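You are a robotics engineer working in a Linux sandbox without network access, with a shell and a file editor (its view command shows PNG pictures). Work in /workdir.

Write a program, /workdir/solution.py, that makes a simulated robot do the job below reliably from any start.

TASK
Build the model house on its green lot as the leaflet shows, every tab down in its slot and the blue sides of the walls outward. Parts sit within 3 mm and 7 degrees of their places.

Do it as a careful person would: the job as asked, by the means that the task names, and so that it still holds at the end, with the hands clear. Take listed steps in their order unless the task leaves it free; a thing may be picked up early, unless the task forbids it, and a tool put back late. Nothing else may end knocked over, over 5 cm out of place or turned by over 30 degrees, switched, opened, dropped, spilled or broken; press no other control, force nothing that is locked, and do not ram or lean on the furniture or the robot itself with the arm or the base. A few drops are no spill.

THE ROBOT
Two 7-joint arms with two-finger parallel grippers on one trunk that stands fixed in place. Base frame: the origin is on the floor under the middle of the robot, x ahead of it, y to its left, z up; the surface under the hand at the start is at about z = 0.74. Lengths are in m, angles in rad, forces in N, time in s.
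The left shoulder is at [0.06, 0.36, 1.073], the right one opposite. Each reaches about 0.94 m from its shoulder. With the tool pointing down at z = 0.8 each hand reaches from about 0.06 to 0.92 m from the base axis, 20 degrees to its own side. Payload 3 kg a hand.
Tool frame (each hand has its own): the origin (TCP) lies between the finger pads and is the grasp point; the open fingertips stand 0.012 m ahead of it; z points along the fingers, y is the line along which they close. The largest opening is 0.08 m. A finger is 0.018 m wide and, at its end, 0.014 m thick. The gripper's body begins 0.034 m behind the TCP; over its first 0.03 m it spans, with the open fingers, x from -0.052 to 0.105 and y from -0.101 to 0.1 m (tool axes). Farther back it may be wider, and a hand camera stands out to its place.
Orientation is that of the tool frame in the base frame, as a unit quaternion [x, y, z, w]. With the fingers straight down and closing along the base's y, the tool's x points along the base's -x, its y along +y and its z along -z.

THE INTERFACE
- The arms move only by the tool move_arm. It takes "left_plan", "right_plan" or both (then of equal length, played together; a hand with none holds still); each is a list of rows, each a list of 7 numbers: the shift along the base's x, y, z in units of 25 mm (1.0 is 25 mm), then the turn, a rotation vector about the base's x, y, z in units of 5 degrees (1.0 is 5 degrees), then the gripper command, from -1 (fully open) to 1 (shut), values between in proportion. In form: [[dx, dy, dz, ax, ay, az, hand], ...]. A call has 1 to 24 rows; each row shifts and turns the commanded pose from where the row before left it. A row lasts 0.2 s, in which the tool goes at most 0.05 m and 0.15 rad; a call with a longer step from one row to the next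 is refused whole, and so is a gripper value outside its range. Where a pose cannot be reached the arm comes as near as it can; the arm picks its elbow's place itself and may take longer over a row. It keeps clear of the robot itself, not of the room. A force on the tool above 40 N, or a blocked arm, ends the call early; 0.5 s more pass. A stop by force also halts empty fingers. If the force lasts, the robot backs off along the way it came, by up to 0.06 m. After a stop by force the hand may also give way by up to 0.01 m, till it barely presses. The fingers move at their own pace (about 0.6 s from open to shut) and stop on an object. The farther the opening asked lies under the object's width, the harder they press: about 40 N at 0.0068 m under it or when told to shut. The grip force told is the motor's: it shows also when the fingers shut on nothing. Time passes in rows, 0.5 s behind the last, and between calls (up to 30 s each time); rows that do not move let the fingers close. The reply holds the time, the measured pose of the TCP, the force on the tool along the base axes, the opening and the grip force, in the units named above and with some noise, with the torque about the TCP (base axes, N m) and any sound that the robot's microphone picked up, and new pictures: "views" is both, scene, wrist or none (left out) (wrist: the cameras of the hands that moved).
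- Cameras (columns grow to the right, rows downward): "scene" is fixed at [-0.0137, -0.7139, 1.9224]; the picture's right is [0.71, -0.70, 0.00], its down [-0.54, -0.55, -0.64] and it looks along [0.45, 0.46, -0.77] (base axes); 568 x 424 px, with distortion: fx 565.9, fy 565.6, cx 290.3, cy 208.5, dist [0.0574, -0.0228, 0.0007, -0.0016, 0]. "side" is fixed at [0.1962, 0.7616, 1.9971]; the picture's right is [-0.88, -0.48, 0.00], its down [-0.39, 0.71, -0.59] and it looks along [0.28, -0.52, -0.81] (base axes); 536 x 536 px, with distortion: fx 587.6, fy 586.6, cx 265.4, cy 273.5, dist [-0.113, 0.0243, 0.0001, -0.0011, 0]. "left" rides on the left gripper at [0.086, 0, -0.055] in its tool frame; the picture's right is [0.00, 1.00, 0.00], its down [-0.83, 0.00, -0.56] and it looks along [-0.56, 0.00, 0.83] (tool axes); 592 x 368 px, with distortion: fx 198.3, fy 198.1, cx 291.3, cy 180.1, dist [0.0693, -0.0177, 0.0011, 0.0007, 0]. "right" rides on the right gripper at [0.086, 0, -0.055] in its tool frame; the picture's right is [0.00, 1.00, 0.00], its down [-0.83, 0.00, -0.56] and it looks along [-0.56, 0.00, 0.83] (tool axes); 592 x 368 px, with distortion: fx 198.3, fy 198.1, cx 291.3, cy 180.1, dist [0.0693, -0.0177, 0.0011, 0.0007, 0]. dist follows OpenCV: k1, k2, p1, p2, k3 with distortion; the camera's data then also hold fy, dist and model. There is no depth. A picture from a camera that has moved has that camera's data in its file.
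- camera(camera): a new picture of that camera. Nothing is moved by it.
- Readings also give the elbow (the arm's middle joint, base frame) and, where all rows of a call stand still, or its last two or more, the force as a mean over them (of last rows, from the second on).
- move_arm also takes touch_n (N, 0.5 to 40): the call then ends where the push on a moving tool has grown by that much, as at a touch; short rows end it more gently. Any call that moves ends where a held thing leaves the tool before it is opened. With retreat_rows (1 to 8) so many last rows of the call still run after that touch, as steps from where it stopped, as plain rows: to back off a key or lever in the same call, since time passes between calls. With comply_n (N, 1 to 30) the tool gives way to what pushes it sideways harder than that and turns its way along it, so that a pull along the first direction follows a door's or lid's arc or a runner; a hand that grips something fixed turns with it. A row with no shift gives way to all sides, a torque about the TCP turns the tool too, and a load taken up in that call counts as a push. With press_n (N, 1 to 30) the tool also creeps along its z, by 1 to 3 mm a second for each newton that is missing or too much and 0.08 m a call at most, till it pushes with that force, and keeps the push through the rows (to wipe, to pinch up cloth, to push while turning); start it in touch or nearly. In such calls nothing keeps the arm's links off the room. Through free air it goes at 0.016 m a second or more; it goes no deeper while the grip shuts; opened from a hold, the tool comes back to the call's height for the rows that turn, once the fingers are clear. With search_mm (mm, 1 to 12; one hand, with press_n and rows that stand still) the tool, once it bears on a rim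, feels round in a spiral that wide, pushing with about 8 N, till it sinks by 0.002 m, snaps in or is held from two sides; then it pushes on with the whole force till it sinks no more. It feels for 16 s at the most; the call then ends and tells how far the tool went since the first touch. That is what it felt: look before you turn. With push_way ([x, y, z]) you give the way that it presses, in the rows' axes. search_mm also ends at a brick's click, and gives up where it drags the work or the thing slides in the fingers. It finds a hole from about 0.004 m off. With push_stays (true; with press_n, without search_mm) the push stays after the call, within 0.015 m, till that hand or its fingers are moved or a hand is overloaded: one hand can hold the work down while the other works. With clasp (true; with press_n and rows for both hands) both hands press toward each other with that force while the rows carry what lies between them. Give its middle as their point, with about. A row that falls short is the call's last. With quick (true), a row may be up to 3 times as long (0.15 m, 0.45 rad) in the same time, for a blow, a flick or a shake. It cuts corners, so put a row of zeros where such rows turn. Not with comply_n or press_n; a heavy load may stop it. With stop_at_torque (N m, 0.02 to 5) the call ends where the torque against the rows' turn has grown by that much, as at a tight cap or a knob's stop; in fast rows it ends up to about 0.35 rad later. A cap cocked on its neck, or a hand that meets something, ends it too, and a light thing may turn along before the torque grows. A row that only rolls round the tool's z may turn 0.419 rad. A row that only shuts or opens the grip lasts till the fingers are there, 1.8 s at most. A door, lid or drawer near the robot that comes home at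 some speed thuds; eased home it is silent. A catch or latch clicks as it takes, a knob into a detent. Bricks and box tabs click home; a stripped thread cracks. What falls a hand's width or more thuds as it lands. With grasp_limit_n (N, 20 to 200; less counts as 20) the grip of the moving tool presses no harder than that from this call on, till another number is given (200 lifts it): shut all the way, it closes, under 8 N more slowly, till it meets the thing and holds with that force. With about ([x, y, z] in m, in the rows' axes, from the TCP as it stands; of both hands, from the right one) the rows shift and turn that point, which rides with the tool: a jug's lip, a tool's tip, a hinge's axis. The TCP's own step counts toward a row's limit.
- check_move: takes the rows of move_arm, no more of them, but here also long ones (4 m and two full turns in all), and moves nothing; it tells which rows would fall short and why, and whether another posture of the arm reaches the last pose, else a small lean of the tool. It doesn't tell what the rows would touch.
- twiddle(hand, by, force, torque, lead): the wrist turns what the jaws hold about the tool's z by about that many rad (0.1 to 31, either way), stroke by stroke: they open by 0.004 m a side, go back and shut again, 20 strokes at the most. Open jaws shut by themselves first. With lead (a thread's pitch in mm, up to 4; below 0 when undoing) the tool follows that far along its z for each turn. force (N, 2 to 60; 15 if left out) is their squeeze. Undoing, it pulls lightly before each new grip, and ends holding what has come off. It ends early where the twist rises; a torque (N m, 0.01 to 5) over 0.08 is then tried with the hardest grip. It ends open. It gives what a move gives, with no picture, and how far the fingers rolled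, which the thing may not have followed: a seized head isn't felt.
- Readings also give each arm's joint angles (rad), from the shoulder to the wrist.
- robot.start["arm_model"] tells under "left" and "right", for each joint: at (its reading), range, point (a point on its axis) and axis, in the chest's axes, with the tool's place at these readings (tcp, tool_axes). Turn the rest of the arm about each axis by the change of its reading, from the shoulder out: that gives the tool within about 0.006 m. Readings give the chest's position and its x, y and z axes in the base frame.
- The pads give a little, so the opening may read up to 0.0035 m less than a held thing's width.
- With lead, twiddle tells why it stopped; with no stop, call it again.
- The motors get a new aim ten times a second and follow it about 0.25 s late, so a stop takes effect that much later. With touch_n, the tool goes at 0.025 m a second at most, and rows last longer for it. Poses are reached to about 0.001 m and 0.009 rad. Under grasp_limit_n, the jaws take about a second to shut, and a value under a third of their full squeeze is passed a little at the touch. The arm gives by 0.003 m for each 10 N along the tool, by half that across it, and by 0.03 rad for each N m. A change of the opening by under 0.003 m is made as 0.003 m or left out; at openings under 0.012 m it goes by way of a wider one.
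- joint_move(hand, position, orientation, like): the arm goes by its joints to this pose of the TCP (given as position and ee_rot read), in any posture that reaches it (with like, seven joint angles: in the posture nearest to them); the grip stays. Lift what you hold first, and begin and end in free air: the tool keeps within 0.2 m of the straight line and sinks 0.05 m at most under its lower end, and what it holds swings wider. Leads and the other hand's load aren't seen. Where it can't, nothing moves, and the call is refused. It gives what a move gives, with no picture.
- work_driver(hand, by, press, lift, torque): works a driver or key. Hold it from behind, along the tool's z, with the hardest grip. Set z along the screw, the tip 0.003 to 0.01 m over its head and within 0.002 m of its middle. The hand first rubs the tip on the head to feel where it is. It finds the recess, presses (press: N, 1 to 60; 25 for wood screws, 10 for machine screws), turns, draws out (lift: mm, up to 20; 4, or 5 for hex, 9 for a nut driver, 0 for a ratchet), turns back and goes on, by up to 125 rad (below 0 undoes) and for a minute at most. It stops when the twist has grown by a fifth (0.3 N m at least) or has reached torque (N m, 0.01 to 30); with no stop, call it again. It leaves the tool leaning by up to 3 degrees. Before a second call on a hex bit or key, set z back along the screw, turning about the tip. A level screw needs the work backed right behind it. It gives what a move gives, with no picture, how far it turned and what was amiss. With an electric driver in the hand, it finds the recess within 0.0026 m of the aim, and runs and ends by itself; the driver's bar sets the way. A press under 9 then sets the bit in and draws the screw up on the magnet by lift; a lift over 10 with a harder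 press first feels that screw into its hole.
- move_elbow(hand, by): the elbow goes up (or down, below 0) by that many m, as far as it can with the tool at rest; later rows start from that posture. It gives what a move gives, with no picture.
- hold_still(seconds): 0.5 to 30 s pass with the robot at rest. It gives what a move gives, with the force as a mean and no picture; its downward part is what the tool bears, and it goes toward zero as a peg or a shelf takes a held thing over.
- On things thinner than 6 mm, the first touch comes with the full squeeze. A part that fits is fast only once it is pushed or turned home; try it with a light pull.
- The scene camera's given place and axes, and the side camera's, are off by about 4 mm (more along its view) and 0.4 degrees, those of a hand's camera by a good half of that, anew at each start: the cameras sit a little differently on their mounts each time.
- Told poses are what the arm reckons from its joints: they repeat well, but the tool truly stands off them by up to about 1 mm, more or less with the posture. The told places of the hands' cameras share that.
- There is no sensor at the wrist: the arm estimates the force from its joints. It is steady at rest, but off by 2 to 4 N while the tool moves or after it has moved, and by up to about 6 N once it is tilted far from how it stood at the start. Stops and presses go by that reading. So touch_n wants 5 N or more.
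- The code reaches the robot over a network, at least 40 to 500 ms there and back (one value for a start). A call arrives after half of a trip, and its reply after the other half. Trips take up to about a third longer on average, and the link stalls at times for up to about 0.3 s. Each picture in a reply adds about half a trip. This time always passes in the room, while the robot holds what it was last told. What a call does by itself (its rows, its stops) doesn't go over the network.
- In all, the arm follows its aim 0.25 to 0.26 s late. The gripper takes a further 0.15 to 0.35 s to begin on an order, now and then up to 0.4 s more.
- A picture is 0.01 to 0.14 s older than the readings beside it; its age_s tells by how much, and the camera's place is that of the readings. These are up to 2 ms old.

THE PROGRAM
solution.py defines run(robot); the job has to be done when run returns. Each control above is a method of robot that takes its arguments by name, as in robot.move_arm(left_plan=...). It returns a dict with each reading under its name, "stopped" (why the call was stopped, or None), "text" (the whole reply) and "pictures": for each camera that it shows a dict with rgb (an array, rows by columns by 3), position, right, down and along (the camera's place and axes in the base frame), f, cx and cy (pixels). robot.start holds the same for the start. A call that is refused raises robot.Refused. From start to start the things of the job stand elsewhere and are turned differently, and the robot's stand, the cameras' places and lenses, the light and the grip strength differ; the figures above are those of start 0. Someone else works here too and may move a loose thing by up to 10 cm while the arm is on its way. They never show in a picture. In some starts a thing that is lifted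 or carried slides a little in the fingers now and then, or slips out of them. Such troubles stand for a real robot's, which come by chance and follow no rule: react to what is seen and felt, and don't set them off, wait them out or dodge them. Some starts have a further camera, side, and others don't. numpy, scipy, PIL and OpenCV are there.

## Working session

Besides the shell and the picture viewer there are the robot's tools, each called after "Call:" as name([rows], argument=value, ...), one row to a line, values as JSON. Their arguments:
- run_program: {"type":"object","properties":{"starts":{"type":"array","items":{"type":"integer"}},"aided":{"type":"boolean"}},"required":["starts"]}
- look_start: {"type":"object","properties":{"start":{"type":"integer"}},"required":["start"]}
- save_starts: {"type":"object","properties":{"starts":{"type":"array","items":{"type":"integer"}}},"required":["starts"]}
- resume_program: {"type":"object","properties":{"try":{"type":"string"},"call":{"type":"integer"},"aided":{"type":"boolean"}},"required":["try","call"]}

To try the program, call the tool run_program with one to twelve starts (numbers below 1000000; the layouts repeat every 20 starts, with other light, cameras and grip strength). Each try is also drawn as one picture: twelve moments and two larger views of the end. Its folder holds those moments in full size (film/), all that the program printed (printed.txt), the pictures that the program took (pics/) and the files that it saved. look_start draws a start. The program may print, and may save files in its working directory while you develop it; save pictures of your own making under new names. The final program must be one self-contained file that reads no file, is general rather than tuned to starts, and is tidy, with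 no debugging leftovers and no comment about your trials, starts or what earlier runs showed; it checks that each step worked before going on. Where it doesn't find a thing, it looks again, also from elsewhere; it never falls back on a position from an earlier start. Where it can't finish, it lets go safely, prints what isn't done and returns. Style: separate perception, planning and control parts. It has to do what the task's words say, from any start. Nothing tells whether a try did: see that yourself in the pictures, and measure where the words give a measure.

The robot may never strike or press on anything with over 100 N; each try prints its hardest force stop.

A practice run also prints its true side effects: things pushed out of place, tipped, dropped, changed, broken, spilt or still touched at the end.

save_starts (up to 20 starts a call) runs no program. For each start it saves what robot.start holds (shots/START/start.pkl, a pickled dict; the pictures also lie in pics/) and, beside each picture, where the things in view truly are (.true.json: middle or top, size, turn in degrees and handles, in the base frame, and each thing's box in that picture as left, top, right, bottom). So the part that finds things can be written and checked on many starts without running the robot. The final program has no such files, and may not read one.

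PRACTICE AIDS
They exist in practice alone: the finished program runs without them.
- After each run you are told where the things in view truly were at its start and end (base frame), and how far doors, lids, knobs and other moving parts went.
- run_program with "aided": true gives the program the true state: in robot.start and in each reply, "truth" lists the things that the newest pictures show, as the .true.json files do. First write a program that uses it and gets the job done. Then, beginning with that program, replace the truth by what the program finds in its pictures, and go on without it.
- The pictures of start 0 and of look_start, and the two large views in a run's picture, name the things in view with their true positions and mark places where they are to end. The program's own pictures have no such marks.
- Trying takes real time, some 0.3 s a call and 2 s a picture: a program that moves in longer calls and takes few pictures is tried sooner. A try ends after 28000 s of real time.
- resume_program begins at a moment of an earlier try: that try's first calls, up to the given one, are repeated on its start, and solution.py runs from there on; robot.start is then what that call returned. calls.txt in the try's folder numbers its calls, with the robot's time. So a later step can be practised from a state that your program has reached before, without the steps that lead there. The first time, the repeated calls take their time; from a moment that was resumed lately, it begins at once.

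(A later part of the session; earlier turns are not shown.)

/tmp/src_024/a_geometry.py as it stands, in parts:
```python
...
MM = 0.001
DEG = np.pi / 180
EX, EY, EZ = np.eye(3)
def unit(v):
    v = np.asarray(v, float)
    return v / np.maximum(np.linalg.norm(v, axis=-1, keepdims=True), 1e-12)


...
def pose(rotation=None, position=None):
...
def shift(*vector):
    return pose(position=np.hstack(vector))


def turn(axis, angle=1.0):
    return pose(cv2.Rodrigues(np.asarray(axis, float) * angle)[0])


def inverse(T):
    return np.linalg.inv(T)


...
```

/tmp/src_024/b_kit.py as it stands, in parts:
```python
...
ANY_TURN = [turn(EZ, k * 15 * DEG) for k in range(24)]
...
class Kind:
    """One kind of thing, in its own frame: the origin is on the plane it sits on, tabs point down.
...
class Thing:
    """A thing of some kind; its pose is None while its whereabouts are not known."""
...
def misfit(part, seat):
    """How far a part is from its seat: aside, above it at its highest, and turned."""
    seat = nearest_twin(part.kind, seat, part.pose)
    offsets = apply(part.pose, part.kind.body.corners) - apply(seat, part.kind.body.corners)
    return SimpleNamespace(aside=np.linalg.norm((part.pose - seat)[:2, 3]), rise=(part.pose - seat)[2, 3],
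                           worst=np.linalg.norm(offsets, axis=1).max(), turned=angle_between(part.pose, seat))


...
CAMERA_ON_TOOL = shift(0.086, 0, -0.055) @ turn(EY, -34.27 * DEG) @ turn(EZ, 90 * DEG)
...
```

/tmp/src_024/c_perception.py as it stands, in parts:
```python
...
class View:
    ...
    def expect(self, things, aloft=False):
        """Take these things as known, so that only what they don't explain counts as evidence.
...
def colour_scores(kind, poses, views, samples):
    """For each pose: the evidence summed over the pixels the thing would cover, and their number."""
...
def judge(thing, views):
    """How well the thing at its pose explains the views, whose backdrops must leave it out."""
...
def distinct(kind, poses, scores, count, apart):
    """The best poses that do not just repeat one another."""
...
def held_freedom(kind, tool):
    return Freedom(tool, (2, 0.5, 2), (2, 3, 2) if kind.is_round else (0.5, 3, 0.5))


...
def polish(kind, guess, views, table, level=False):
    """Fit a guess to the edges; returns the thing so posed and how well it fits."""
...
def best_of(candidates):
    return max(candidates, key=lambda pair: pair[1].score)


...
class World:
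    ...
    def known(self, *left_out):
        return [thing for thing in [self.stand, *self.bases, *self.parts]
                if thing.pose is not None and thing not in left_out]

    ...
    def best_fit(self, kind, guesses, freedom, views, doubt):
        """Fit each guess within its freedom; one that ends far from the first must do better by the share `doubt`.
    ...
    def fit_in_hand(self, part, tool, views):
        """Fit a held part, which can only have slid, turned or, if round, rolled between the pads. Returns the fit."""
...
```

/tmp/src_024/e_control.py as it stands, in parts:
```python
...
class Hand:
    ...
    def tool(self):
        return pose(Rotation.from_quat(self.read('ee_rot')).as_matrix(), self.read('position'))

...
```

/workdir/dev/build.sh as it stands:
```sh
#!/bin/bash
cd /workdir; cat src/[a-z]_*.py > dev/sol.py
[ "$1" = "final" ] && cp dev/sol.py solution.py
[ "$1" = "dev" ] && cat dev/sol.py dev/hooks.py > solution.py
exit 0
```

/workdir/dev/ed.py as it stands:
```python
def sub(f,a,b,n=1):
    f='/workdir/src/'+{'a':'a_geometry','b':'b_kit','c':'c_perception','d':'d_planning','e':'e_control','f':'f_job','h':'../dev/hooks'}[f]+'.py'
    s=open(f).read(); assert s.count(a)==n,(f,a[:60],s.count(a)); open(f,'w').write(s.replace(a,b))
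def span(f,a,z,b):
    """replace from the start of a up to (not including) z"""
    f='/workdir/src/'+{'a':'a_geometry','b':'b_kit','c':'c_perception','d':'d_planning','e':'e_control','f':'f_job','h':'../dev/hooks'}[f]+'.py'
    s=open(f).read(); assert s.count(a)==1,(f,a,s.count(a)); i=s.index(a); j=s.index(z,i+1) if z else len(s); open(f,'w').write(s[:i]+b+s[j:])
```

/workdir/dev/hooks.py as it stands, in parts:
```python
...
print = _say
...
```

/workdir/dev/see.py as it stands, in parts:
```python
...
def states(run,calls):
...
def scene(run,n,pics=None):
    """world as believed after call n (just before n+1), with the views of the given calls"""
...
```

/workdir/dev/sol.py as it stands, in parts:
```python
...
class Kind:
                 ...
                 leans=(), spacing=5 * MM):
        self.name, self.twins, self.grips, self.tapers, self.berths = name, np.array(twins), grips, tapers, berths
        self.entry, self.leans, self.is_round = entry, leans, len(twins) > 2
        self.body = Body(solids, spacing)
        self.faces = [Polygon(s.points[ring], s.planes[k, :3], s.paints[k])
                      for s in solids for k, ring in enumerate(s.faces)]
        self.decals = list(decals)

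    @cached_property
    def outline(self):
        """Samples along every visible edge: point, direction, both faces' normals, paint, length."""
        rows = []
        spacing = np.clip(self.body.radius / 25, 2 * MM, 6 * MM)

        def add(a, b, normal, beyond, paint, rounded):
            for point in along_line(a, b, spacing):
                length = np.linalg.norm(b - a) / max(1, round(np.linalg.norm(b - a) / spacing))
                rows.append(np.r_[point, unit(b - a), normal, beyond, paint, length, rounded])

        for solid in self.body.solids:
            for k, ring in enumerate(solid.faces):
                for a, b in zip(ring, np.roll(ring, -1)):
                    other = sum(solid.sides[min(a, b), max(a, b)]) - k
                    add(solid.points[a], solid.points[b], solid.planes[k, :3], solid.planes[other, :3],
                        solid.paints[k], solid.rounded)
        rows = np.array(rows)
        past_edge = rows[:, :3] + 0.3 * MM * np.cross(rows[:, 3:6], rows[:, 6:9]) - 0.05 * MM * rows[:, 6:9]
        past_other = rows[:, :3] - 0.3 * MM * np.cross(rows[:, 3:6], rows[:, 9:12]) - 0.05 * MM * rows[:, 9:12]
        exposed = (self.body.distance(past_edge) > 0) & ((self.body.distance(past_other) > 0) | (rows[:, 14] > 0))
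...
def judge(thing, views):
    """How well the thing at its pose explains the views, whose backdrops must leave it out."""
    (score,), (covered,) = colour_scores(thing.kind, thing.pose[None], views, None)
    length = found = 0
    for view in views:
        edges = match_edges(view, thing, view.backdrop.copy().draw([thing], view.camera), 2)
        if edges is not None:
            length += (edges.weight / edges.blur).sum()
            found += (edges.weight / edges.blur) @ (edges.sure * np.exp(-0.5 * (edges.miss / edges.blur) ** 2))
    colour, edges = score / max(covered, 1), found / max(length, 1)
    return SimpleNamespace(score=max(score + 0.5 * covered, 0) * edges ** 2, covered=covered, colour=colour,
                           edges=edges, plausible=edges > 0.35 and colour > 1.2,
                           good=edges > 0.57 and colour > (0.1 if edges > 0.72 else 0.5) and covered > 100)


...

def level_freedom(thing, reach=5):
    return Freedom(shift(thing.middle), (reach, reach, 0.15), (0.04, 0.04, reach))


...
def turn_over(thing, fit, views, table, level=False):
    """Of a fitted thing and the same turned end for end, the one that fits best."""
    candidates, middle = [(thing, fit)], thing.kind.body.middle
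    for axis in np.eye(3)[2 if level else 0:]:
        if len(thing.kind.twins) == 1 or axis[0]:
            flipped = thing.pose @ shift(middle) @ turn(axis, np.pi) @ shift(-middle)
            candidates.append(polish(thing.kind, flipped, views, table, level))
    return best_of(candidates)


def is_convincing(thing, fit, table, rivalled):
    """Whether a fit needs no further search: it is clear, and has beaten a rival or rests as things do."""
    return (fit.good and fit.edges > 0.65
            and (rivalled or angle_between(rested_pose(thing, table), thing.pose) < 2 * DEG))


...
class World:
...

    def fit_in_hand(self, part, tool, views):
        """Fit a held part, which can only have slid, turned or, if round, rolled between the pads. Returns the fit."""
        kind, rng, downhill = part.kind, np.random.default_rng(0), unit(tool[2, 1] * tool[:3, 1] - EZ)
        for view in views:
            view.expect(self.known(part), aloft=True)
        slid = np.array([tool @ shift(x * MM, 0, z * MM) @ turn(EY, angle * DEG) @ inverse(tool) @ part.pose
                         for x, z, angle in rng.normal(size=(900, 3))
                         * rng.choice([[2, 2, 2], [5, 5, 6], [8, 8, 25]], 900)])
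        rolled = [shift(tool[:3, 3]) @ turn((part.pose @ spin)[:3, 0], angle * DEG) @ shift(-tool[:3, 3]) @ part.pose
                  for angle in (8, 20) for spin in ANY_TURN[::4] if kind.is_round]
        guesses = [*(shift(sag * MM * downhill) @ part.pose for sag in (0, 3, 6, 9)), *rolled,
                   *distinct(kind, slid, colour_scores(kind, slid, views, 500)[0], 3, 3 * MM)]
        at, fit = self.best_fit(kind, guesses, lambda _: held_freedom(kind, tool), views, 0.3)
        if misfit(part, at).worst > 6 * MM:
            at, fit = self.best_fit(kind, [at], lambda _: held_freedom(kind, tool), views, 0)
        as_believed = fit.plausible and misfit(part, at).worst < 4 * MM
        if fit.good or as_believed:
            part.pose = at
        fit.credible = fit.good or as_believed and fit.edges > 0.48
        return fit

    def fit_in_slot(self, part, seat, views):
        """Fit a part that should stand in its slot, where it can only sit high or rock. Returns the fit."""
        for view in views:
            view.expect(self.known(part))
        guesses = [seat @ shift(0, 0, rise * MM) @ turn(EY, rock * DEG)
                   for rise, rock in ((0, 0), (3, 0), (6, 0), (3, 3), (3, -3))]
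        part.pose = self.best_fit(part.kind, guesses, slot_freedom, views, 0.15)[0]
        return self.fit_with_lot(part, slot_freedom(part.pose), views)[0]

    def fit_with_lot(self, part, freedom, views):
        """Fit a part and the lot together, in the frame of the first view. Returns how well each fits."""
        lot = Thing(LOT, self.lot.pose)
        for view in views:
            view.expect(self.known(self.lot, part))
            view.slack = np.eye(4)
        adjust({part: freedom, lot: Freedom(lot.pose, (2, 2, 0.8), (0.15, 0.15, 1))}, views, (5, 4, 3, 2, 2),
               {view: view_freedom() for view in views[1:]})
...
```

```bash
cd /workdir/dev; cat > /tmp/p.py <<'E'
from ed import *
sub('b',"""    @cached_property
    def rests(self):""","""    @cached_property
    def tabs(self):
        \"\"\"Its tabs alone, if it has any.\"\"\"
        solids = [solid for solid in self.body.solids if solid.points[:, 2].max() <= 0]
        return Kind('tabs', solids) if solids else None

    def half_turn(self, axis, with_tabs=False):
        \"\"\"A turn end for end about its middle, reckoned with or without its tabs.\"\"\"
        middle = self.body.middle - (0 if with_tabs else min(self.body.low[2], 0) / 2) * EZ
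        return shift(middle) @ turn(axis, np.pi) @ shift(-middle)

    @cached_property
    def rests(self):""")
span('c',"    candidates, middle = [(thing, fit)], thing.kind.body.middle","def is_convincing","""    kind, is_lopsided = thing.kind, len(thing.kind.twins) == 1
    flips = [kind.half_turn(EZ)] if is_lopsided else []
    if not level:
        flips += [kind.half_turn(axis, with_tabs) for axis in (EX, EY)[:1 + is_lopsided] for with_tabs in (False, True)]
    return best_of([(thing, fit), *(polish(kind, thing.pose @ flip, views, table, level) for flip in flips)])


""")
sub('c',"""def level_freedom(thing, reach=5):""","""def slid_poses(part, tool, views, *rounds):
    \"\"\"The likeliest poses, by colour alone, of a part that has slid and swung between the pads.

    Each round of random tries has its choice of spreads: two shifts (mm) and a swing (degrees).
    \"\"\"
    rng, poses = np.random.default_rng(0), part.pose[None]
    for rounds_left, spreads in zip(range(len(rounds))[::-1], rounds):
        count = 900 // len(poses)
        moves = np.array([tool @ shift(x * MM, 0, z * MM) @ turn(EY, angle * DEG) @ inverse(tool)
                          for x, z, angle in rng.normal(size=(count, 3)) * rng.choice(spreads, count)])
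        poses = (moves[:, None] @ poses).reshape(-1, 4, 4)
        poses = distinct(part.kind, poses, colour_scores(part.kind, poses, views, 500)[0], 3 + 3 * rounds_left, 3 * MM)
    return poses


def level_freedom(thing, reach=5):""")
span('c',"    def fit_in_hand(self, part, tool, views):","    def fit_in_slot",'''    def fit_in_hand(self, part, tool, views):
        """Fit a held part, which can only have slid, swung or, if round, rolled between the pads. Returns the fit."""
        kind, downhill = part.kind, unit(tool[2, 1] * tool[:3, 1] - EZ)
        for view in views:
            view.expect(self.known(part), aloft=True)

        def fitted(*guesses):
            at, fit = self.best_fit(kind, [part.pose, *guesses], lambda _: held_freedom(kind, tool), views, 0.3)
            if misfit(part, at).worst > 6 * MM:
                return self.best_fit(kind, [at], lambda _: held_freedom(kind, tool), views, 0)
            return at, fit

        rolled = [shift(tool[:3, 3]) @ turn((part.pose @ spin)[:3, 0], angle * DEG) @ shift(-tool[:3, 3]) @ part.pose
                  for angle in (8, 20) for spin in ANY_TURN[::4] if kind.is_round]
        at, fit = fitted(*(shift(sag * MM * downhill) @ part.pose for sag in (3, 6, 9)), *rolled,
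                         *slid_poses(part, tool, views, [(2, 2, 2), (5, 5, 6), (8, 8, 25)]))
        if not fit.good:
            swung = fitted(*slid_poses(part, tool, views, [(7, 7, 80)], [(4, 4, 6)], [(2, 2, 3)]))
            at, fit = swung if swung[1].good else (at, fit)
        as_believed = fit.plausible and misfit(part, at).worst < 4 * MM
        if fit.good or as_believed:
            part.pose = at
        fit.credible = fit.good or as_believed and fit.edges > 0.48
        return fit

    def check_ends(self, part, views):
        """Turn a part's pose end for end if the views show a tab where its top should be."""
        upended = Thing(part.kind, part.pose @ part.kind.half_turn(EY))
        for view in views:
            view.expect(self.known())
        (score,), (covered,) = colour_scores(part.kind.tabs, upended.pose[None], views, None)
        for view in views:
            view.expect(self.known(part))
        if score > covered + 50 and judge(upended, views).good:
            part.pose = upended.pose

''')
E
python /tmp/p.py; ./build.sh; cat > t61.py <<'E'
from see import *
for run,calls in (('024_start300',[314,325,336,348,360,371,383,394,406,418,429,441,453]),('024_start301',[447,450,456,461,471,486,594,606])):
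  for n in calls:
    w,V=scene(run,n); p=w.held
    if p is None: print(n,'none'); continue
    key=p.kind.name.split()[0]
    def err(): return min(((p.middle-t['centre'])*1e3 for t in w.truth if key in t['name']),key=np.linalg.norm)
    p0=p.pose; e0=err(); out=[]
    own=[v for v in V if np.allclose(v.told[:3,3],(w.tool@CAMERA_ON_TOOL)[:3,3],atol=.01)]
    for vs in (V,own):
        p.pose=p0; t=time.time(); f=w.fit_in_hand(p,w.tool,vs)
        out.append('%s c%.1f e%.2f %s %.1fs'%(err().round(0),f.colour,f.edges,f.good,time.time()-t))
    print(n,e0.round(0),*out,sep=' | ')
E
python t61.py
```

```text
314 | [-4. -4. 43.] | [-4. -4. 43.] c1.7 e0.34 False 0.3s | [-4. -4. 43.] c1.1 e0.36 False 0.1s
325 | [12. -5. 46.] | [12. -5. 46.] c1.2 e0.23 False 0.2s | [12. -5. 46.] c1.0 e0.27 False 0.1s
336 | [-7. -7. 47.] | [-7. -7. 47.] c1.8 e0.35 False 0.2s | [-7. -7. 47.] c0.9 e0.24 False 0.1s
348 | [12. 22. 42.] | [12. 22. 42.] c1.0 e0.22 False 0.2s | [12. 22. 42.] c0.3 e0.21 False 0.1s
360 | [-7. -8. 49.] | [-7. -8. 49.] c1.9 e0.33 False 0.2s | [-7. -8. 49.] c1.2 e0.21 False 0.1s
371 | [11. -6. 48.] | [11. -6. 48.] c1.7 e0.30 False 0.2s | [11. -6. 48.] c1.0 e0.28 False 0.1s
383 | [12. 22. 44.] | [12. 22. 44.] c0.2 e0.22 False 0.2s | [12. 22. 44.] c0.2 e0.20 False 0.1s
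394 | [12. 22. 45.] | [12. 22. 45.] c0.2 e0.22 False 0.2s | [12. 22. 45.] c0.2 e0.22 False 0.1s
406 | [ -8. -10.  50.] | [ -8. -10.  50.] c0.6 e0.20 False 0.2s | [ -8. -10.  50.] c0.9 e0.22 False 0.1s
418 | [ -9. -10.  51.] | [ -9. -10.  51.] c1.8 e0.31 False 0.2s | [ -9. -10.  51.] c0.7 e0.21 False 0.1s
429 | [  3. -26.  55.] | [  3. -26.  55.] c1.7 e0.23 False 0.2s | [  3. -26.  55.] c0.4 e0.19 False 0.1s
441 | [ 6. 22. 57.] | [ 6. 22. 57.] c0.1 e0.18 False 0.2s | [ 6. 22. 57.] c0.9 e0.21 False 0.1s
453 | [  4. -27.  56.] | [  4. -27.  56.] c1.6 e0.19 False 0.2s | [  4. -27.  56.] c0.3 e0.18 False 0.1s
447 | [-18.  -3.   4.] | [-18.  -3.   4.] c1.0 e0.99 True 0.3s | [-18.  -3.   4.] c1.0 e0.99 True 0.1s
450 | [-18.  -3.   4.] | [-18.  -3.   4.] c1.6 e0.99 True 0.2s | [-18.  -3.   4.] c1.6 e0.99 True 0.1s
456 | [-15.  -3. -27.] | [-15.  -3. -27.] c-0.1 e0.46 False 0.2s | [-15.  -3. -27.] c0.1 e0.57 False 0.1s
461 | [-16.  -3. -27.] | [-16.  -3. -27.] c0.1 e0.49 False 0.2s | [-16.  -3. -27.] c0.1 e0.67 False 0.1s
471 | [ 12. -16.  25.] | [ 12. -16.  25.] c1.1 e0.39 False 0.2s | [ 12. -16.  25.] c1.9 e0.40 False 0.1s
486 | [-19.  -6.  26.] | [-19.  -6.  26.] c1.5 e0.37 False 0.3s | [-19.  -6.  26.] c1.6 e0.55 False 0.1s
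594 | [-1. -2. -7.] | [-1. -2. -7.] c2.1 e0.99 True 0.2s | [-1. -2. -7.] c2.1 e0.99 True 0.1s
606 | [ 0. -0. -8.] | [ 0. -0. -8.] c1.4 e0.78 True 0.2s | [ 0. -0. -8.] c1.5 e0.80 True 0.1sTraceback (most recent call last):
  File "/tmp/p.py", line 1, in <module>
    from ed import *
ModuleNotFoundError: No module named 'ed'
```

```bash
cd /workdir/dev; PYTHONPATH=. python /tmp/p.py; ./build.sh; python t61.py; python see.py 024_start301 3 600 500 7 442 447 450 456
```

```text
314 | [-4. -4. 43.] | [1. 0. 1.] c2.1 e0.73 True 0.5s | [-4. -4. 43.] c1.1 e0.36 False 0.2s
325 | [12. -5. 46.] | [ 2.  0. -0.] c1.8 e0.81 True 0.5s | [12. -5. 46.] c1.0 e0.27 False 0.2s
336 | [-7. -7. 47.] | [1. 0. 0.] c2.2 e0.80 True 0.4s | [-7. -7. 47.] c0.9 e0.24 False 0.3s
348 | [12. 22. 42.] | [12. 22. 42.] c1.0 e0.22 False 0.5s | [12. 22. 42.] c0.3 e0.21 False 0.3s
360 | [-7. -8. 49.] | [ 1.  1. -0.] c2.3 e0.79 True 0.5s | [-7. -8. 49.] c1.2 e0.21 False 0.2s
371 | [11. -6. 48.] | [ 1. -1. -1.] c2.1 e0.91 True 0.5s | [11. -6. 48.] c1.0 e0.28 False 0.3s
383 | [12. 22. 44.] | [12. 22. 44.] c0.2 e0.22 False 0.4s | [12. 22. 44.] c0.2 e0.20 False 0.3s
394 | [12. 22. 45.] | [12. 22. 45.] c0.2 e0.22 False 0.5s | [12. 22. 45.] c0.2 e0.22 False 0.2s
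406 | [ -8. -10.  50.] | [3. 2. 1.] c2.2 e0.76 True 0.4s | [ -8. -10.  50.] c0.9 e0.22 False 0.3s
418 | [ -9. -10.  51.] | [ 2. -1. -1.] c2.3 e0.87 True 0.5s | [ -9. -10.  51.] c0.7 e0.21 False 0.3s
429 | [  3. -26.  55.] | [ 2. -1. -0.] c2.2 e0.80 True 0.5s | [ 1. -1.  1.] c2.0 e0.92 True 0.3s
441 | [ 6. 22. 57.] | [ 0. -1. -0.] c1.9 e0.87 True 0.5s | [ 6. 22. 57.] c0.9 e0.21 False 0.3s
453 | [  4. -27.  56.] | [2. 0. 0.] c2.2 e0.80 True 0.5s | [1. 2. 3.] c2.0 e0.89 True 0.3s
447 | [-18.  -3.   4.] | [-18.  -3.   4.] c1.0 e0.99 True 0.3s | [-18.  -3.   4.] c1.0 e0.99 True 0.1s
450 | [-18.  -3.   4.] | [-18.  -3.   4.] c1.6 e0.99 True 0.2s | [-18.  -3.   4.] c1.6 e0.99 True 0.1s
456 | [-15.  -3. -27.] | [ 3.  0. -1.] c1.9 e0.74 True 0.5s | [ 3.  0. -1.] c1.9 e0.74 True 0.3s
461 | [-16.  -3. -27.] | [ 3.  0. -1.] c1.8 e0.77 True 0.5s | [ 3.  0. -2.] c1.9 e0.78 True 0.3s
471 | [ 12. -16.  25.] | [ 12. -16.  25.] c1.1 e0.39 False 0.5s | [ 12. -16.  25.] c1.9 e0.40 False 0.3s
486 | [-19.  -6.  26.] | [-19.  -6.  26.] c1.5 e0.37 False 0.5s | [-19.  -6.  26.] c1.6 e0.55 False 0.3s
594 | [-1. -2. -7.] | [-1. -2. -7.] c2.1 e0.99 True 0.2s | [-1. -2. -7.] c2.1 e0.99 True 0.1s
606 | [ 0. -0. -8.] | [ 0. -0. -8.] c1.4 e0.78 True 0.2s | [ 0. -0. -8.] c1.5 e0.80 True 0.1s
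```

View /workdir/v/a.png

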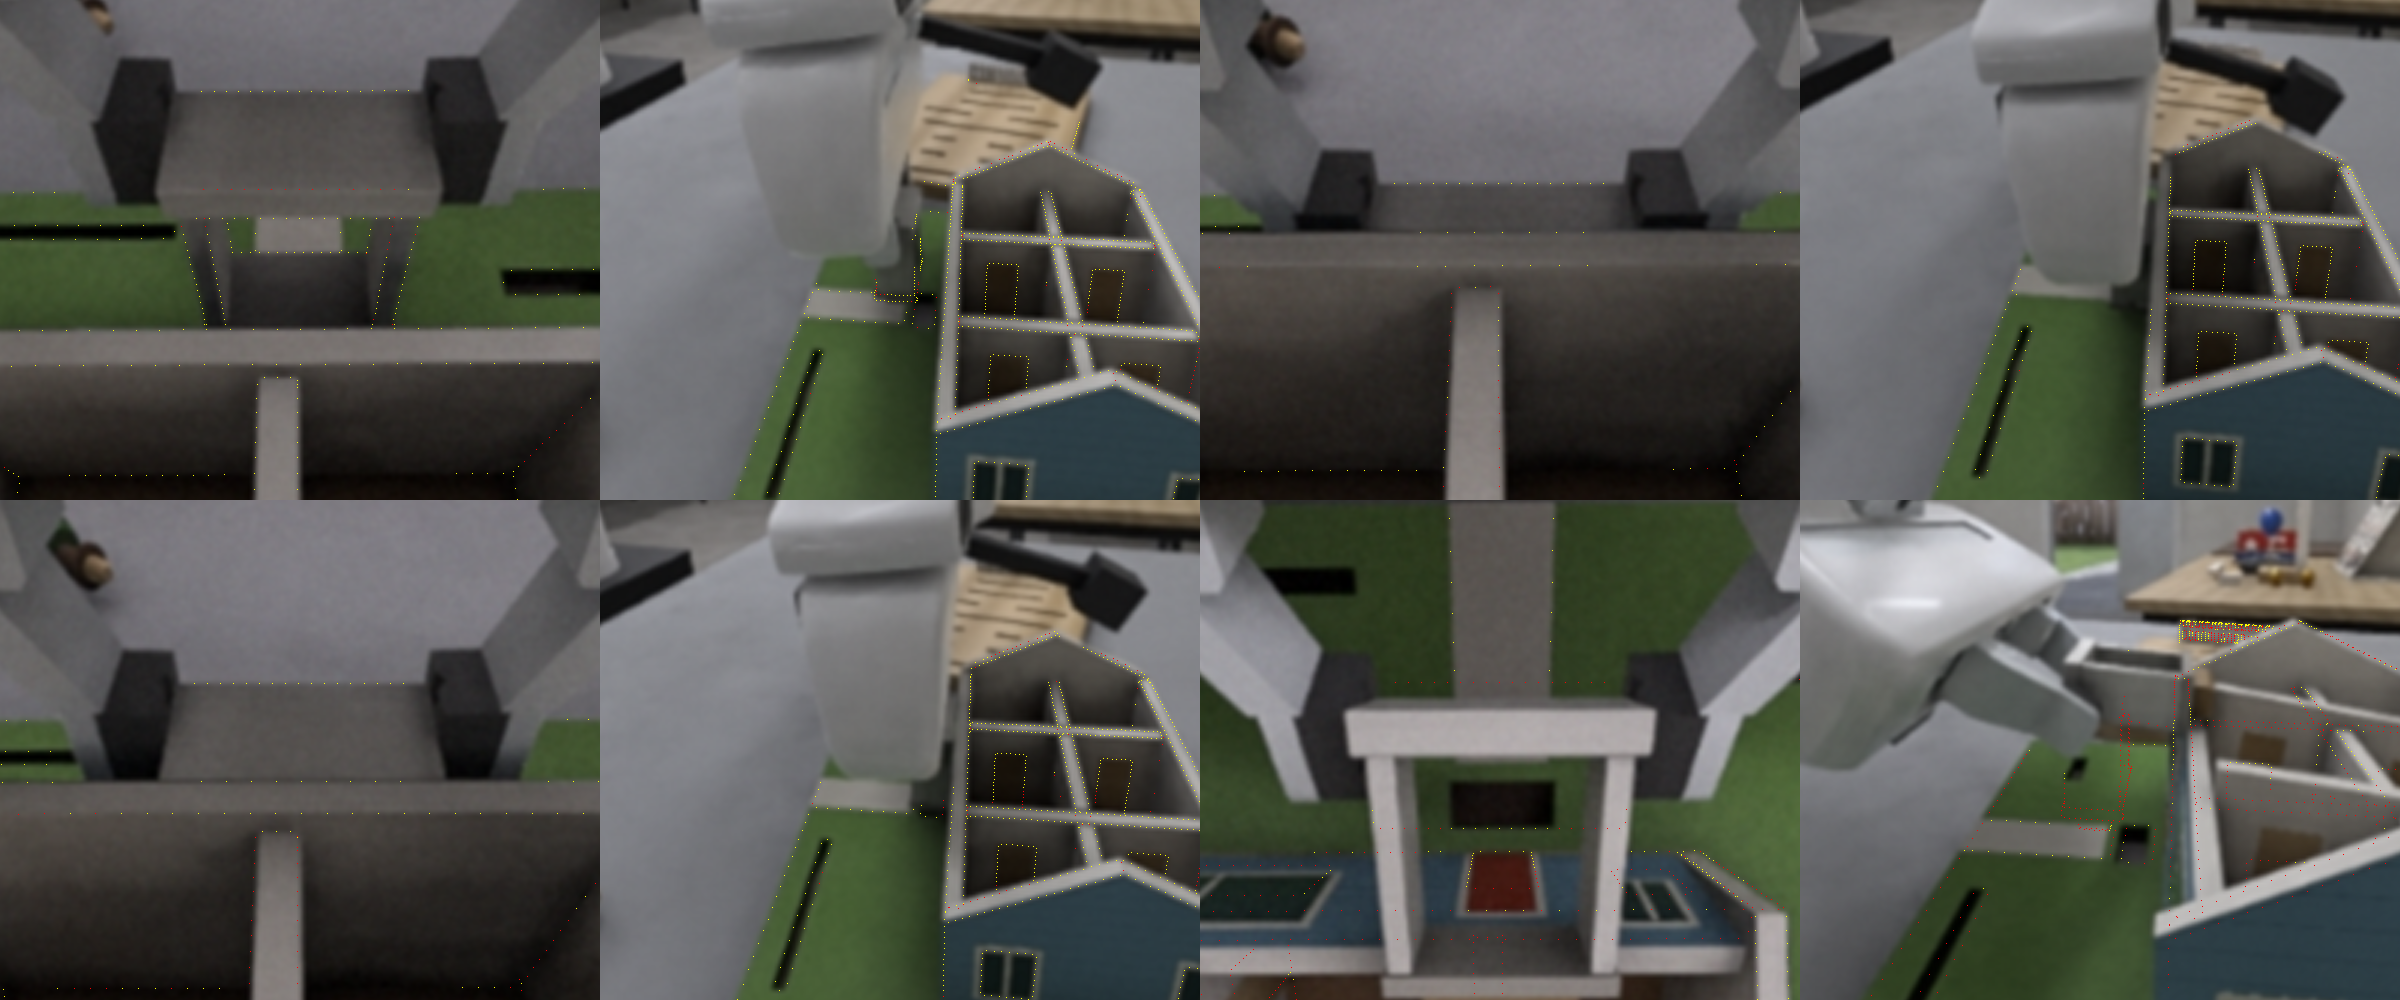

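```bash
cd /workdir/dev; nproc; free -g | head -2; cat par.sh; for s in 303 304 305 306 307 308 309 310; do (python -c "
from see import *
states('024_start$s',0)" > /dev/null 2>&1 &) ; done; sleep 420; ls /tmp/024*.states
```

```text
2
               total        used        free      shared  buff/cache   available
Mem:               3           0           3           0           0           3
#!/bin/bash
# par.sh script args... : splits args over 2 procs
export OMP_NUM_THREADS=1 OPENBLAS_NUM_THREADS=1
s=$1; shift; a=("$@"); n=$(( (${#a[@]}+1)/2 ))
python $s ${a[@]:0:$n} > /tmp/a.txt 2>&1 & python $s ${a[@]:$n} > /tmp/b.txt 2>&1; wait; cat /tmp/a.txt /tmp/b.txt
/tmp/024_start300.states
/tmp/024_start301.states
```

```bash
cd /workdir/runs; grep -A12 "pick .* g\[-\? *47.6" */log.txt | grep "pick \|fit_in_hand\|SAY\|take w" | cut -c1-170 | head -50; echo; grep -A8 "hand_over" */log.txt | grep "fit_in_hand" | grep -v 024_start300 | awk '{print $5,$6,$7,$8,$9}' | awk '{print $5}' | sort | uniq -c;  grep -A8 "hand_over" */log.txt | grep -A1 "fit_in_hand.*BAD" | grep -v 024_start300 | cut -c1-170 | head -40
```

```text
017_start104/log.txt:   8   506    2  pick left tilt0 g[-47.6 -10.8  23.6] o78
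017_start104/log.txt-  13   519    3   take w68.1 F[2.3 1.3 1.6]
017_start104/log.txt-  21   543    4   fit_in_hand c-0.0 e0.78 n11469 BAD in tool [0. 0. 0.] [0. 0. 0.] 
024_start300/log.txt: 302   663   69   pick left tilt0 g[47.6 10.8 23.6] o78
024_start300/log.txt- 307   677   70    take w67.9 F[-1.3  0.1  0.4]
024_start300/log.txt- 314   694   71   fit_in_hand c1.7 e0.34 n12346 BAD in tool [0. 0. 0.] [0. 0. 0.] ERR[-4.3 -3.9 43.3]
024_start300/log.txt- 317   703   71 SAY setback: the fingers did not close on the gable
024_start303/log.txt: 383   791   81   pick left tilt0 g[-47.6 -10.8  23.6] o78
024_start303/log.txt- 388   806   82    take w68.3 F[-2.1  0.7  2.4]
024_start303/log.txt- 390   810   82 SAY setback: the gable slipped out of the fingers
024_start303/log.txt: 403   832   85   pick left tilt0 g[-47.6 -10.8  23.6] o78
024_start303/log.txt- 408   844   85    take w68.3 F[-1.9 -0.2  1.3]
024_start303/log.txt- 410   849   85 SAY setback: the gable slipped out of the fingers
024_start303/log.txt: 423   871   88   pick right tilt0 g[-47.6 -10.8  23.6] o78
024_start303/log.txt- 430   890   88    take w68.3 F[-1.  -1.7  0.7]
024_start303/log.txt- 432   897   89 SAY setback: the gable slipped out of the fingers
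024_start303/log.txt: 448   927   91   pick right tilt0 g[47.6 10.8 23.6] o78
024_start303/log.txt- 454   944   92    take w68.0 F[-1.7  1.4  0.7]
024_start303/log.txt- 461   964   92   fit_in_hand c2.2 e0.86 n31404 ok in tool [-11.3  -0.3  29.8] [  0.3 -54.   -0.3] ERR[-0.7  0.   1.4]
024_start303/log.txt- 461   964   92 SAY setback: the gable has shifted in the fingers
024_start305/log.txt: 324   751   81   pick left tilt0 g[ 47.6 -10.8  23.6] o78
024_start305/log.txt- 329   763   81    take w67.8 F[-0.9 -0.4  0.7]
024_start305/log.txt- 336   779   82   fit_in_hand c1.9 e0.85 n12337 ok in tool [-0.6 -0.2  0.3] [0.1 0.2 0.2] ERR[-0.5  1.2  0.5]
024_start305/log.txt- 339   788   82   take w5.4 F[ 0.5 -2.3 -0.6]
024_start305/log.txt: 387   890   87   pick left tilt10 g[-47.6  -8.   23.6] o78
024_start305/log.txt- 392   901   87    take w67.8 F[-1.6 -1.4  1.2]
024_start305/log.txt- 399   916   88   fit_in_hand c0.5 e0.90 n12496 ok in tool [-0.7 -0.   1. ] [-0.   0.3 -0.1] ERR[ 0.8  0.2 -0.3]
024_start305/log.txt- 402   925   88   take w5.4 F[-2.6 -3.9  0.6]
024_start308/log.txt: 357   751   82   pick left tilt0 g[ 47.6 -10.8  23.6] o78
024_start308/log.txt- 362   762   83    take w68.1 F[ 0.1 -0.4  1.1]
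024_start308/log.txt- 368   775   83   fit_in_hand c1.2 e0.90 n59399 ok in tool [1.7 0.1 1.4] [-0.1 -1.2  0.1] ERR[ 0.6 -0.5  0. ]
024_start308/log.txt- 371   783   83   take w5.6 F[-0.3 -0.1 -0.2]
024_start310/log.txt: 335   826   92   pick right tilt0 g[-47.6 -10.8  23.6] o78
024_start310/log.txt- 344   852   92    take w68.0 F[ 0.5  0.9 -1.1]
024_start310/log.txt- 351   870   93   fit_in_hand c2.1 e0.94 n12828 ok in tool [-0.2 -0.1 -1.1] [0.  0.6 0. ] ERR[-0.  -0.6  1. ]

     16 BAD
      3 [
      1 [0.
      1 in
    200 ok
012_start11/log.txt- 370   800   86   fit_in_hand c-0.3 e0.91 n5810 BAD in tool [0. 0. 0.] [0. 0. 0.] ERR[ 0.1  0.2 -0.1]
012_start11/log.txt- 371   804   86   feel right - left [-0.6 -0.2  0.2] [-0.2  0.1 -0. ] F[ 0.7 -3.9  1. ] w58.5
--
012_start11/log.txt- 447   976   99   fit_in_hand c-0.1 e0.86 n4284 BAD in tool [0. 0. 0.] [0. 0. 0.] ERR[-1.   1.  -0.5]
012_start11/log.txt- 448   980   99   feel left - left [ 0.1 -0.6  0.2] [-0.   0.1  0.4] F[-1.6 -0.2  0.4] w38.7
--
012_start2/log.txt- 458  1021  117   fit_in_hand c-0.1 e0.84 n1699 BAD in tool [0. 0. 0.] [0. 0. 0.] ERR[0.4 1.2 0.7]
012_start2/log.txt- 459  1025  117   feel left - left [0.1 0.4 0.1] [ 0.   0.3 -0.2] F[-0.1  1.1 -0.7] w39.2
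--
012_start5/log.txt- 410   904   94   fit_in_hand c-0.2 e0.95 n2023 BAD in tool [0. 0. 0.] [0. 0. 0.] ERR[ 0.3 -0.  -0.3]
012_start5/log.txt- 411   908   94   feel right - left [-0.5 -0.5  0.9] [-0.1 -0.4 -0.2] F[ 2.5 -1.3  1.2] w39.2
--
012_start8/log.txt- 417   865   89   fit_in_hand c0.0 e0.00 n0 BAD in tool [0. 0. 0.] [0. 0. 0.] ERR[-0.1  0.9  0.2]
012_start8/log.txt- 418   870   89   feel left - left [-0.4 -0.2 -0.4] [ 0.   0.2 -0.1] F[-0.8 -0.7  0.4] w38.6
--
014_start16/log.txt- 211   471   41   fit_in_hand c1.1 e0.43 n5981 BAD in tool [0. 0. 0.] [0. 0. 0.] ERR[-0.1  0.2  0.5]
014_start16/log.txt- 212   476   41   feel left - left [0.1 0.7 0. ] [-0.1  0.1 -0.1] F[ 2.7 -1.6  0.7] w22.5
--
014_start28/log.txt- 377   849   66   fit_in_hand c0.0 e0.00 n0 BAD in tool [0. 0. 0.] [0. 0. 0.] ERR[ 5.3 -3.2  4.5]
014_start28/log.txt- 378   854   66   feel left - left [-0.5  0.1  0.4] [ 0.1  0.  -0.1] F[0.3 1.3 1.7] w41.2
--
015_start56/log.txt- 405   859   62   fit_in_hand c-0.1 e0.84 n2789 BAD in tool [0. 0. 0.] [0. 0. 0.] ERR[ 0.1 -0.2  0.1]
015_start56/log.txt- 406   864   62   feel left - left [-0.7 -0.1  0.9] [ 0.2  0.1 -0. ] F[0.  0.2 2.7] w37.3
--
016_start103/log.txt- 240   547   52   fit_in_hand c2.1 e0.55 n64864 BAD in tool [0. 0. 0.] [0. 0. 0.] 
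016_start103/log.txt- 241   552   52   feel right - left [0.6 0.  0.6] [ 0.   0.1 -0.1] F[0.6 0.9 0.9] w21.8
--
016_start104/log.txt- 220   547   56   fit_in_hand c0.7 e0.21 n26348 BAD in tool [0. 0. 0.] [0. 0. 0.] 
016_start104/log.txt- 221   553   56   feel right - left [ 0.  -0.3 -0.3] [0.1 0.  0.2] F[ 0.5 -1.7 -0.2] w21.6
--
016_start104/log.txt- 262   664   67   fit_in_hand c1.5 e0.38 n58069 BAD in tool [-0.5 -0.1  1. ] [-0.1  0.4 -0.1] 
016_start104/log.txt- 263   669   67   feel left - left [ 0.   0.2 -0.3] [-0.  -0.2  0.1] F[ 0.6 -0.5 -1.8] w21.8
--
017_start104/log.txt-  21   543    4   fit_in_hand c-0.0 e0.78 n11469 BAD in tool [0. 0. 0.] [0. 0. 0.] 
017_start104/log.txt-  22   548    4   feel right - left [0.1 0.3 0.2] [ 0.1 -0.1 -0.2] F[ 0.1 -1.1  0.3] w22.1
--
018_start112/log.txt- 243   576   68   fit_in_hand c-1.6 e0.81 n464 BAD in tool [0. 0. 0.] [0. 0. 0.] 
018_start112/log.txt- 244   581   68   feel left - left [ 0.5 -0.3 -0.6] [-0.  -0.   0.3] F[1.3 7.4 0. ] w22.4
--
--
```

```bash
cd /workdir/runs; grep -n "STOPPED\|LET GO\|SAY\|SOUND" 024_start303/log.txt | cut -c1-150 | head -60; awk '$1>=383 && $1<=470' 024_start303/log.txt | cut -c1-150 | grep -v "search\|locate"; ls /tmp/024*.states
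```

```text
56:  69   158   34   STOPPED stopped in row 9 (left hand): the held thing left the tool; the commanded pose is now the measured one
57:  69   158   34   SOUND heard: thud
58:  69   158   34 SAY setback: the cross wall slipped out of the fingers
105: 131   292   44   LET GO cross wall [698. 342. 832.]
106: 133   294   44 SAY setback: the cross wall slipped out of the fingers
160: 197   422   54   LET GO window wall [554.  36. 874.]
161: 199   425   54 SAY setback: the window wall slipped out of the fingers
208: 261   559   66   LET GO door wall [654. 322. 814.]
209: 263   561   66 SAY setback: the door wall slipped out of the fingers
253: 316   660   73   STOPPED stopped in row 3 (left hand): the held thing left the tool; the commanded pose is now the measured one
254: 316   660   73 SAY setback: the gable slipped out of the fingers
295: 366   760   78   LET GO gable [511. 157. 889.]
296: 368   763   78 SAY setback: the gable slipped out of the fingers
317: 390   810   82   STOPPED stopped in row 7 (left hand): the held thing left the tool; the commanded pose is now the measured one
318: 390   810   82 SAY setback: the gable slipped out of the fingers
336: 410   849   85   STOPPED stopped in row 7 (left hand): the held thing left the tool; the commanded pose is now the measured one
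337: 410   849   85 SAY setback: the gable slipped out of the fingers
356: 432   897   89   STOPPED stopped in row 17 (right hand): the held thing left the tool; the commanded pose is now the measured one
357: 432   897   89 SAY setback: the gable slipped out of the fingers
378: 461   964   92 SAY setback: the gable has shifted in the fingers
415: 504  1064   98   LET GO porch [790. -86. 860.]
416: 505  1065   98   SOUND heard: thud
417: 506  1067   98 SAY setback: the porch slipped out of the fingers
466: 562  1177  105   LET GO chimney [ 664. -160.  878.]
467: 564  1179  105 SAY setback: the chimney slipped out of the fingers
485: 586  1220  107   STOPPED stopped in row 5 (right hand): the held thing left the tool; the commanded pose is now the measured one
486: 586  1220  107 SAY setback: the chimney slipped out of the fingers
541: 648  1346  117     STOPPED stopped in row 7 (right hand): the held thing left the tool; the commanded pose is now the measured one
542: 648  1346  117 SAY setback: the roof slipped out of the fingers
564: 671  1396  119   LET GO roof [609. -48. 900.]
565: 673  1399  119 SAY setback: the roof slipped out of the fingers
608: 728  1516  126   LET GO cherry tree [ 549. -164.  808.]
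609: 730  1519  126 SAY setback: the cherry tree slipped out of the fingers
649: 781  1623  135 SAY setback: the fingers met something on their way to the cypress
664: 795  1660  140   LET GO cypress [ 609. -263.  826.]
665: 796  1661  140   SOUND heard: thud, thud
666: 797  1663  140 SAY setback: the cypress slipped out of the fingers
718: 859  1792  153   STOPPED stopped in row 5 (right hand): the held thing left the tool; the commanded pose is now the measured one
719: 859  1792  153 SAY setback: the cypress slipped out of the fingers
771: 926  1946  168   LET GO sign [753. -67. 822.]
772: 928  1949  168 SAY setback: the sign slipped out of the fingers
813: 977  2050  177   LET GO fence [577. 146. 799.]
814: 979  2052  177 SAY setback: the fence slipped out of the fingers
835:1001  2121  198 SAY setback: there was no room to take the fence
887:1056  2248  215 SAY the house is built
 383   791   80  take gable
 383   791   81   pick left tilt0 g[-47.6 -10.8  23.6] o78
 383   791   81   pick_up gable
 385   798   82    confirm True c2.4 e0.90 n8950 ok [ 0.2 -0.1  0.1] [ 0.1  0.1 -0. ] ERR[-0.   0.7  1.6]
 386   802   82    feel left - left [-0.1  0.3 -0.3] [-0.2 -0.2 -0.1] F[-1.3 -0.4  1.6] w79.2
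 387   804   82    feel left - left [ 0.2 -0.2  0.3] [-0.2 -0.3 -0.1] F[-1.8  0.5  1.8] w79.2
 388   806   82    take w68.3 F[-2.1  0.7  2.4]
 389   808   82    feel left - left [-0.4  0.2 -1. ] [0. 0. 0.] F[-0.8  0.3 -0.7] w68.3
 389   808   82  place NONE
 389   808   82  hand_over left
 390   810   82   STOPPED stopped in row 7 (left hand): the held thing left the tool; the commanded pose is now the measured one
 390   810   82 SAY setback: the gable slipped out of the fingers
 390   810   82 recover Dropped('the gable slipped out of the fingers')
 399   824   83 install gable
 403   832   84  take gable
 403   832   85   pick left tilt0 g[-47.6 -10.8  23.6] o78
 403   832   85   pick_up gable
 405   836   85    confirm True c2.5 e0.90 n8999 ok [-0.  -0.3  0.1] [ 0.1  0.1 -0. ] ERR[0.3 0.2 1.6]
 406   840   85    feel left - left [ 0.4 -0.1  0.4] [-0.  -0.   0.1] F[-0.7  0.3  2.6] w78.9
 407   842   85    feel left - left [ 0.1 -0.3  0.6] [ 0.1 -0.   0.1] F[-1.2 -0.1  2.3] w78.9
 408   844   85    take w68.3 F[-1.9 -0.2  1.3]
 409   846   85    feel left - left [ 0.4  0.5 -0.4] [ 0.1 -0.  -0. ] F[-1.7  0.2 -0.4] w68.0
 409   846   85  place NONE
 409   846   85  hand_over left
 410   849   85   STOPPED stopped in row 7 (left hand): the held thing left the tool; the commanded pose is now the measured one
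 410   849   85 SAY setback: the gable slipped out of the fingers
 410   849   85 recover Dropped('the gable slipped out of the fingers')
 419   863   87 install gable
 423   871   87  take gable
 423   871   88   pick right tilt0 g[-47.6 -10.8  23.6] o78
 423   871   88   pick_up gable
 425   878   88    raise_elbow left 0.26->0.05
 427   882   88    confirm True c2.5 e0.90 n8098 ok [-0.2 -0.9  0.2] [ 0.  -0.   0.1] ERR[-0.2  0.4  1.7]
 428   886   88    feel right - left [0.3 0.1 0. ] [-0.1 -0.1 -0.2] F[-0.7 -2.   0.4] w79.2
 429   889   88    feel right - left [ 0.3 -0.2  0.3] [-0.1 -0.1 -0.2] F[-0.8 -2.1  0.6] w79.2
 430   890   88    take w68.3 F[-1.  -1.7  0.7]
 431   892   88    feel right - left [-0.3  0.3  0.1] [0. 0. 0.] F[-1.3 -0.2 -0.3] w68.0
 431   892   88  place NONE
 431   892   89  hand_over right
 432   897   89   STOPPED stopped in row 17 (right hand): the held thing left the tool; the commanded pose is now the measured one
 432   897   89 SAY setback: the gable slipped out of the fingers
 432   897   89 recover Dropped('the gable slipped out of the fingers')
 437   906   89   raise_elbow right 0.08->0.06
 442   916   90   raise_elbow right 0.12->0.02
 443   916   90 install gable
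 448   927   90  take gable
 448   927   91   pick right tilt0 g[47.6 10.8 23.6] o78
 448   927   91   pick_up gable
 451   936   92    confirm True c1.1 e0.90 n25761 ok [-0.4 -0.4  0.1] [-0.   0.1  0.2] ERR[-0.6  0.2  1.2]
 452   940   92    feel right - left [0.1 0.6 0.7] [ 0.1 -0.2  0.1] F[-1.9  0.9 -0.1] w79.2
 453   943   92    feel right - left [ 0.1  0.5 -0.1] [ 0.1 -0.2  0.1] F[-1.8  1.3  0.7] w79.2
 454   944   92    take w68.0 F[-1.7  1.4  0.7]
 455   947   92    feel right - left [-0.2  0.1  0.6] [0. 0. 0.] F[-0.2  0.4 -0.3] w67.7
 455   947   92  place NONE
 455   947   92  hand_over right
 461   964   92   fit_in_hand c2.2 e0.86 n31404 ok in tool [-11.3  -0.3  29.8] [  0.3 -54.   -0.3] ERR[-0.7  0.   1.4]
 461   964   92 SAY setback: the gable has shifted in the fingers
 461   964   92 recover Setback('the gable has shifted in the fingers')
 461   964   92 install gable
 461   964   92  place NONE
 461   964   93  hand_over right
 466   985   93   raise_elbow right 0.08->0.05
 469   989   93   fit_in_hand c2.5 e0.88 n23392 ok in tool [-0.1  0.  -0.1] [ 0. -1.  0.] ERR[ 0.4 -0.3  1.3]
 470   993   93   feel left - left [0.4 0.4 0.2] [ 0.2  0.1 -0.1] F[-3.2 -2.3  1.2] w22.4
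/tmp/024_start300.states
/tmp/024_start301.states
```

```bash
cd /workdir/dev; cat > /tmp/p.py <<'E'
from ed import *
sub('c',"""    return SimpleNamespace(score=max(score + 0.5 * covered, 0) * edges ** 2, covered=covered, colour=colour,
                           edges=edges, plausible=edges > 0.35 and colour > 1.2,""","""    return SimpleNamespace(score=max(score + 0.5 * covered, 0) * edges ** 2, covered=covered, colour=colour,
                           edges=edges, matched=found, plausible=edges > 0.35 and colour > 1.2,""")
E
PYTHONPATH=. python /tmp/p.py; sleep 400; ls /tmp/024*.states; ps aux | grep python | wc -l; free -m
```

```text
/tmp/024_start300.states
/tmp/024_start301.states
/tmp/024_start303.states
/tmp/024_start304.states
/tmp/024_start305.states
/tmp/024_start306.states
/tmp/024_start307.states
/tmp/024_start308.states
/tmp/024_start309.states
/tmp/024_start310.states
2
               total        used        free      shared  buff/cache   available
Mem:            3984         374        3434          13         440        3609
Swap:              0           0           0
```

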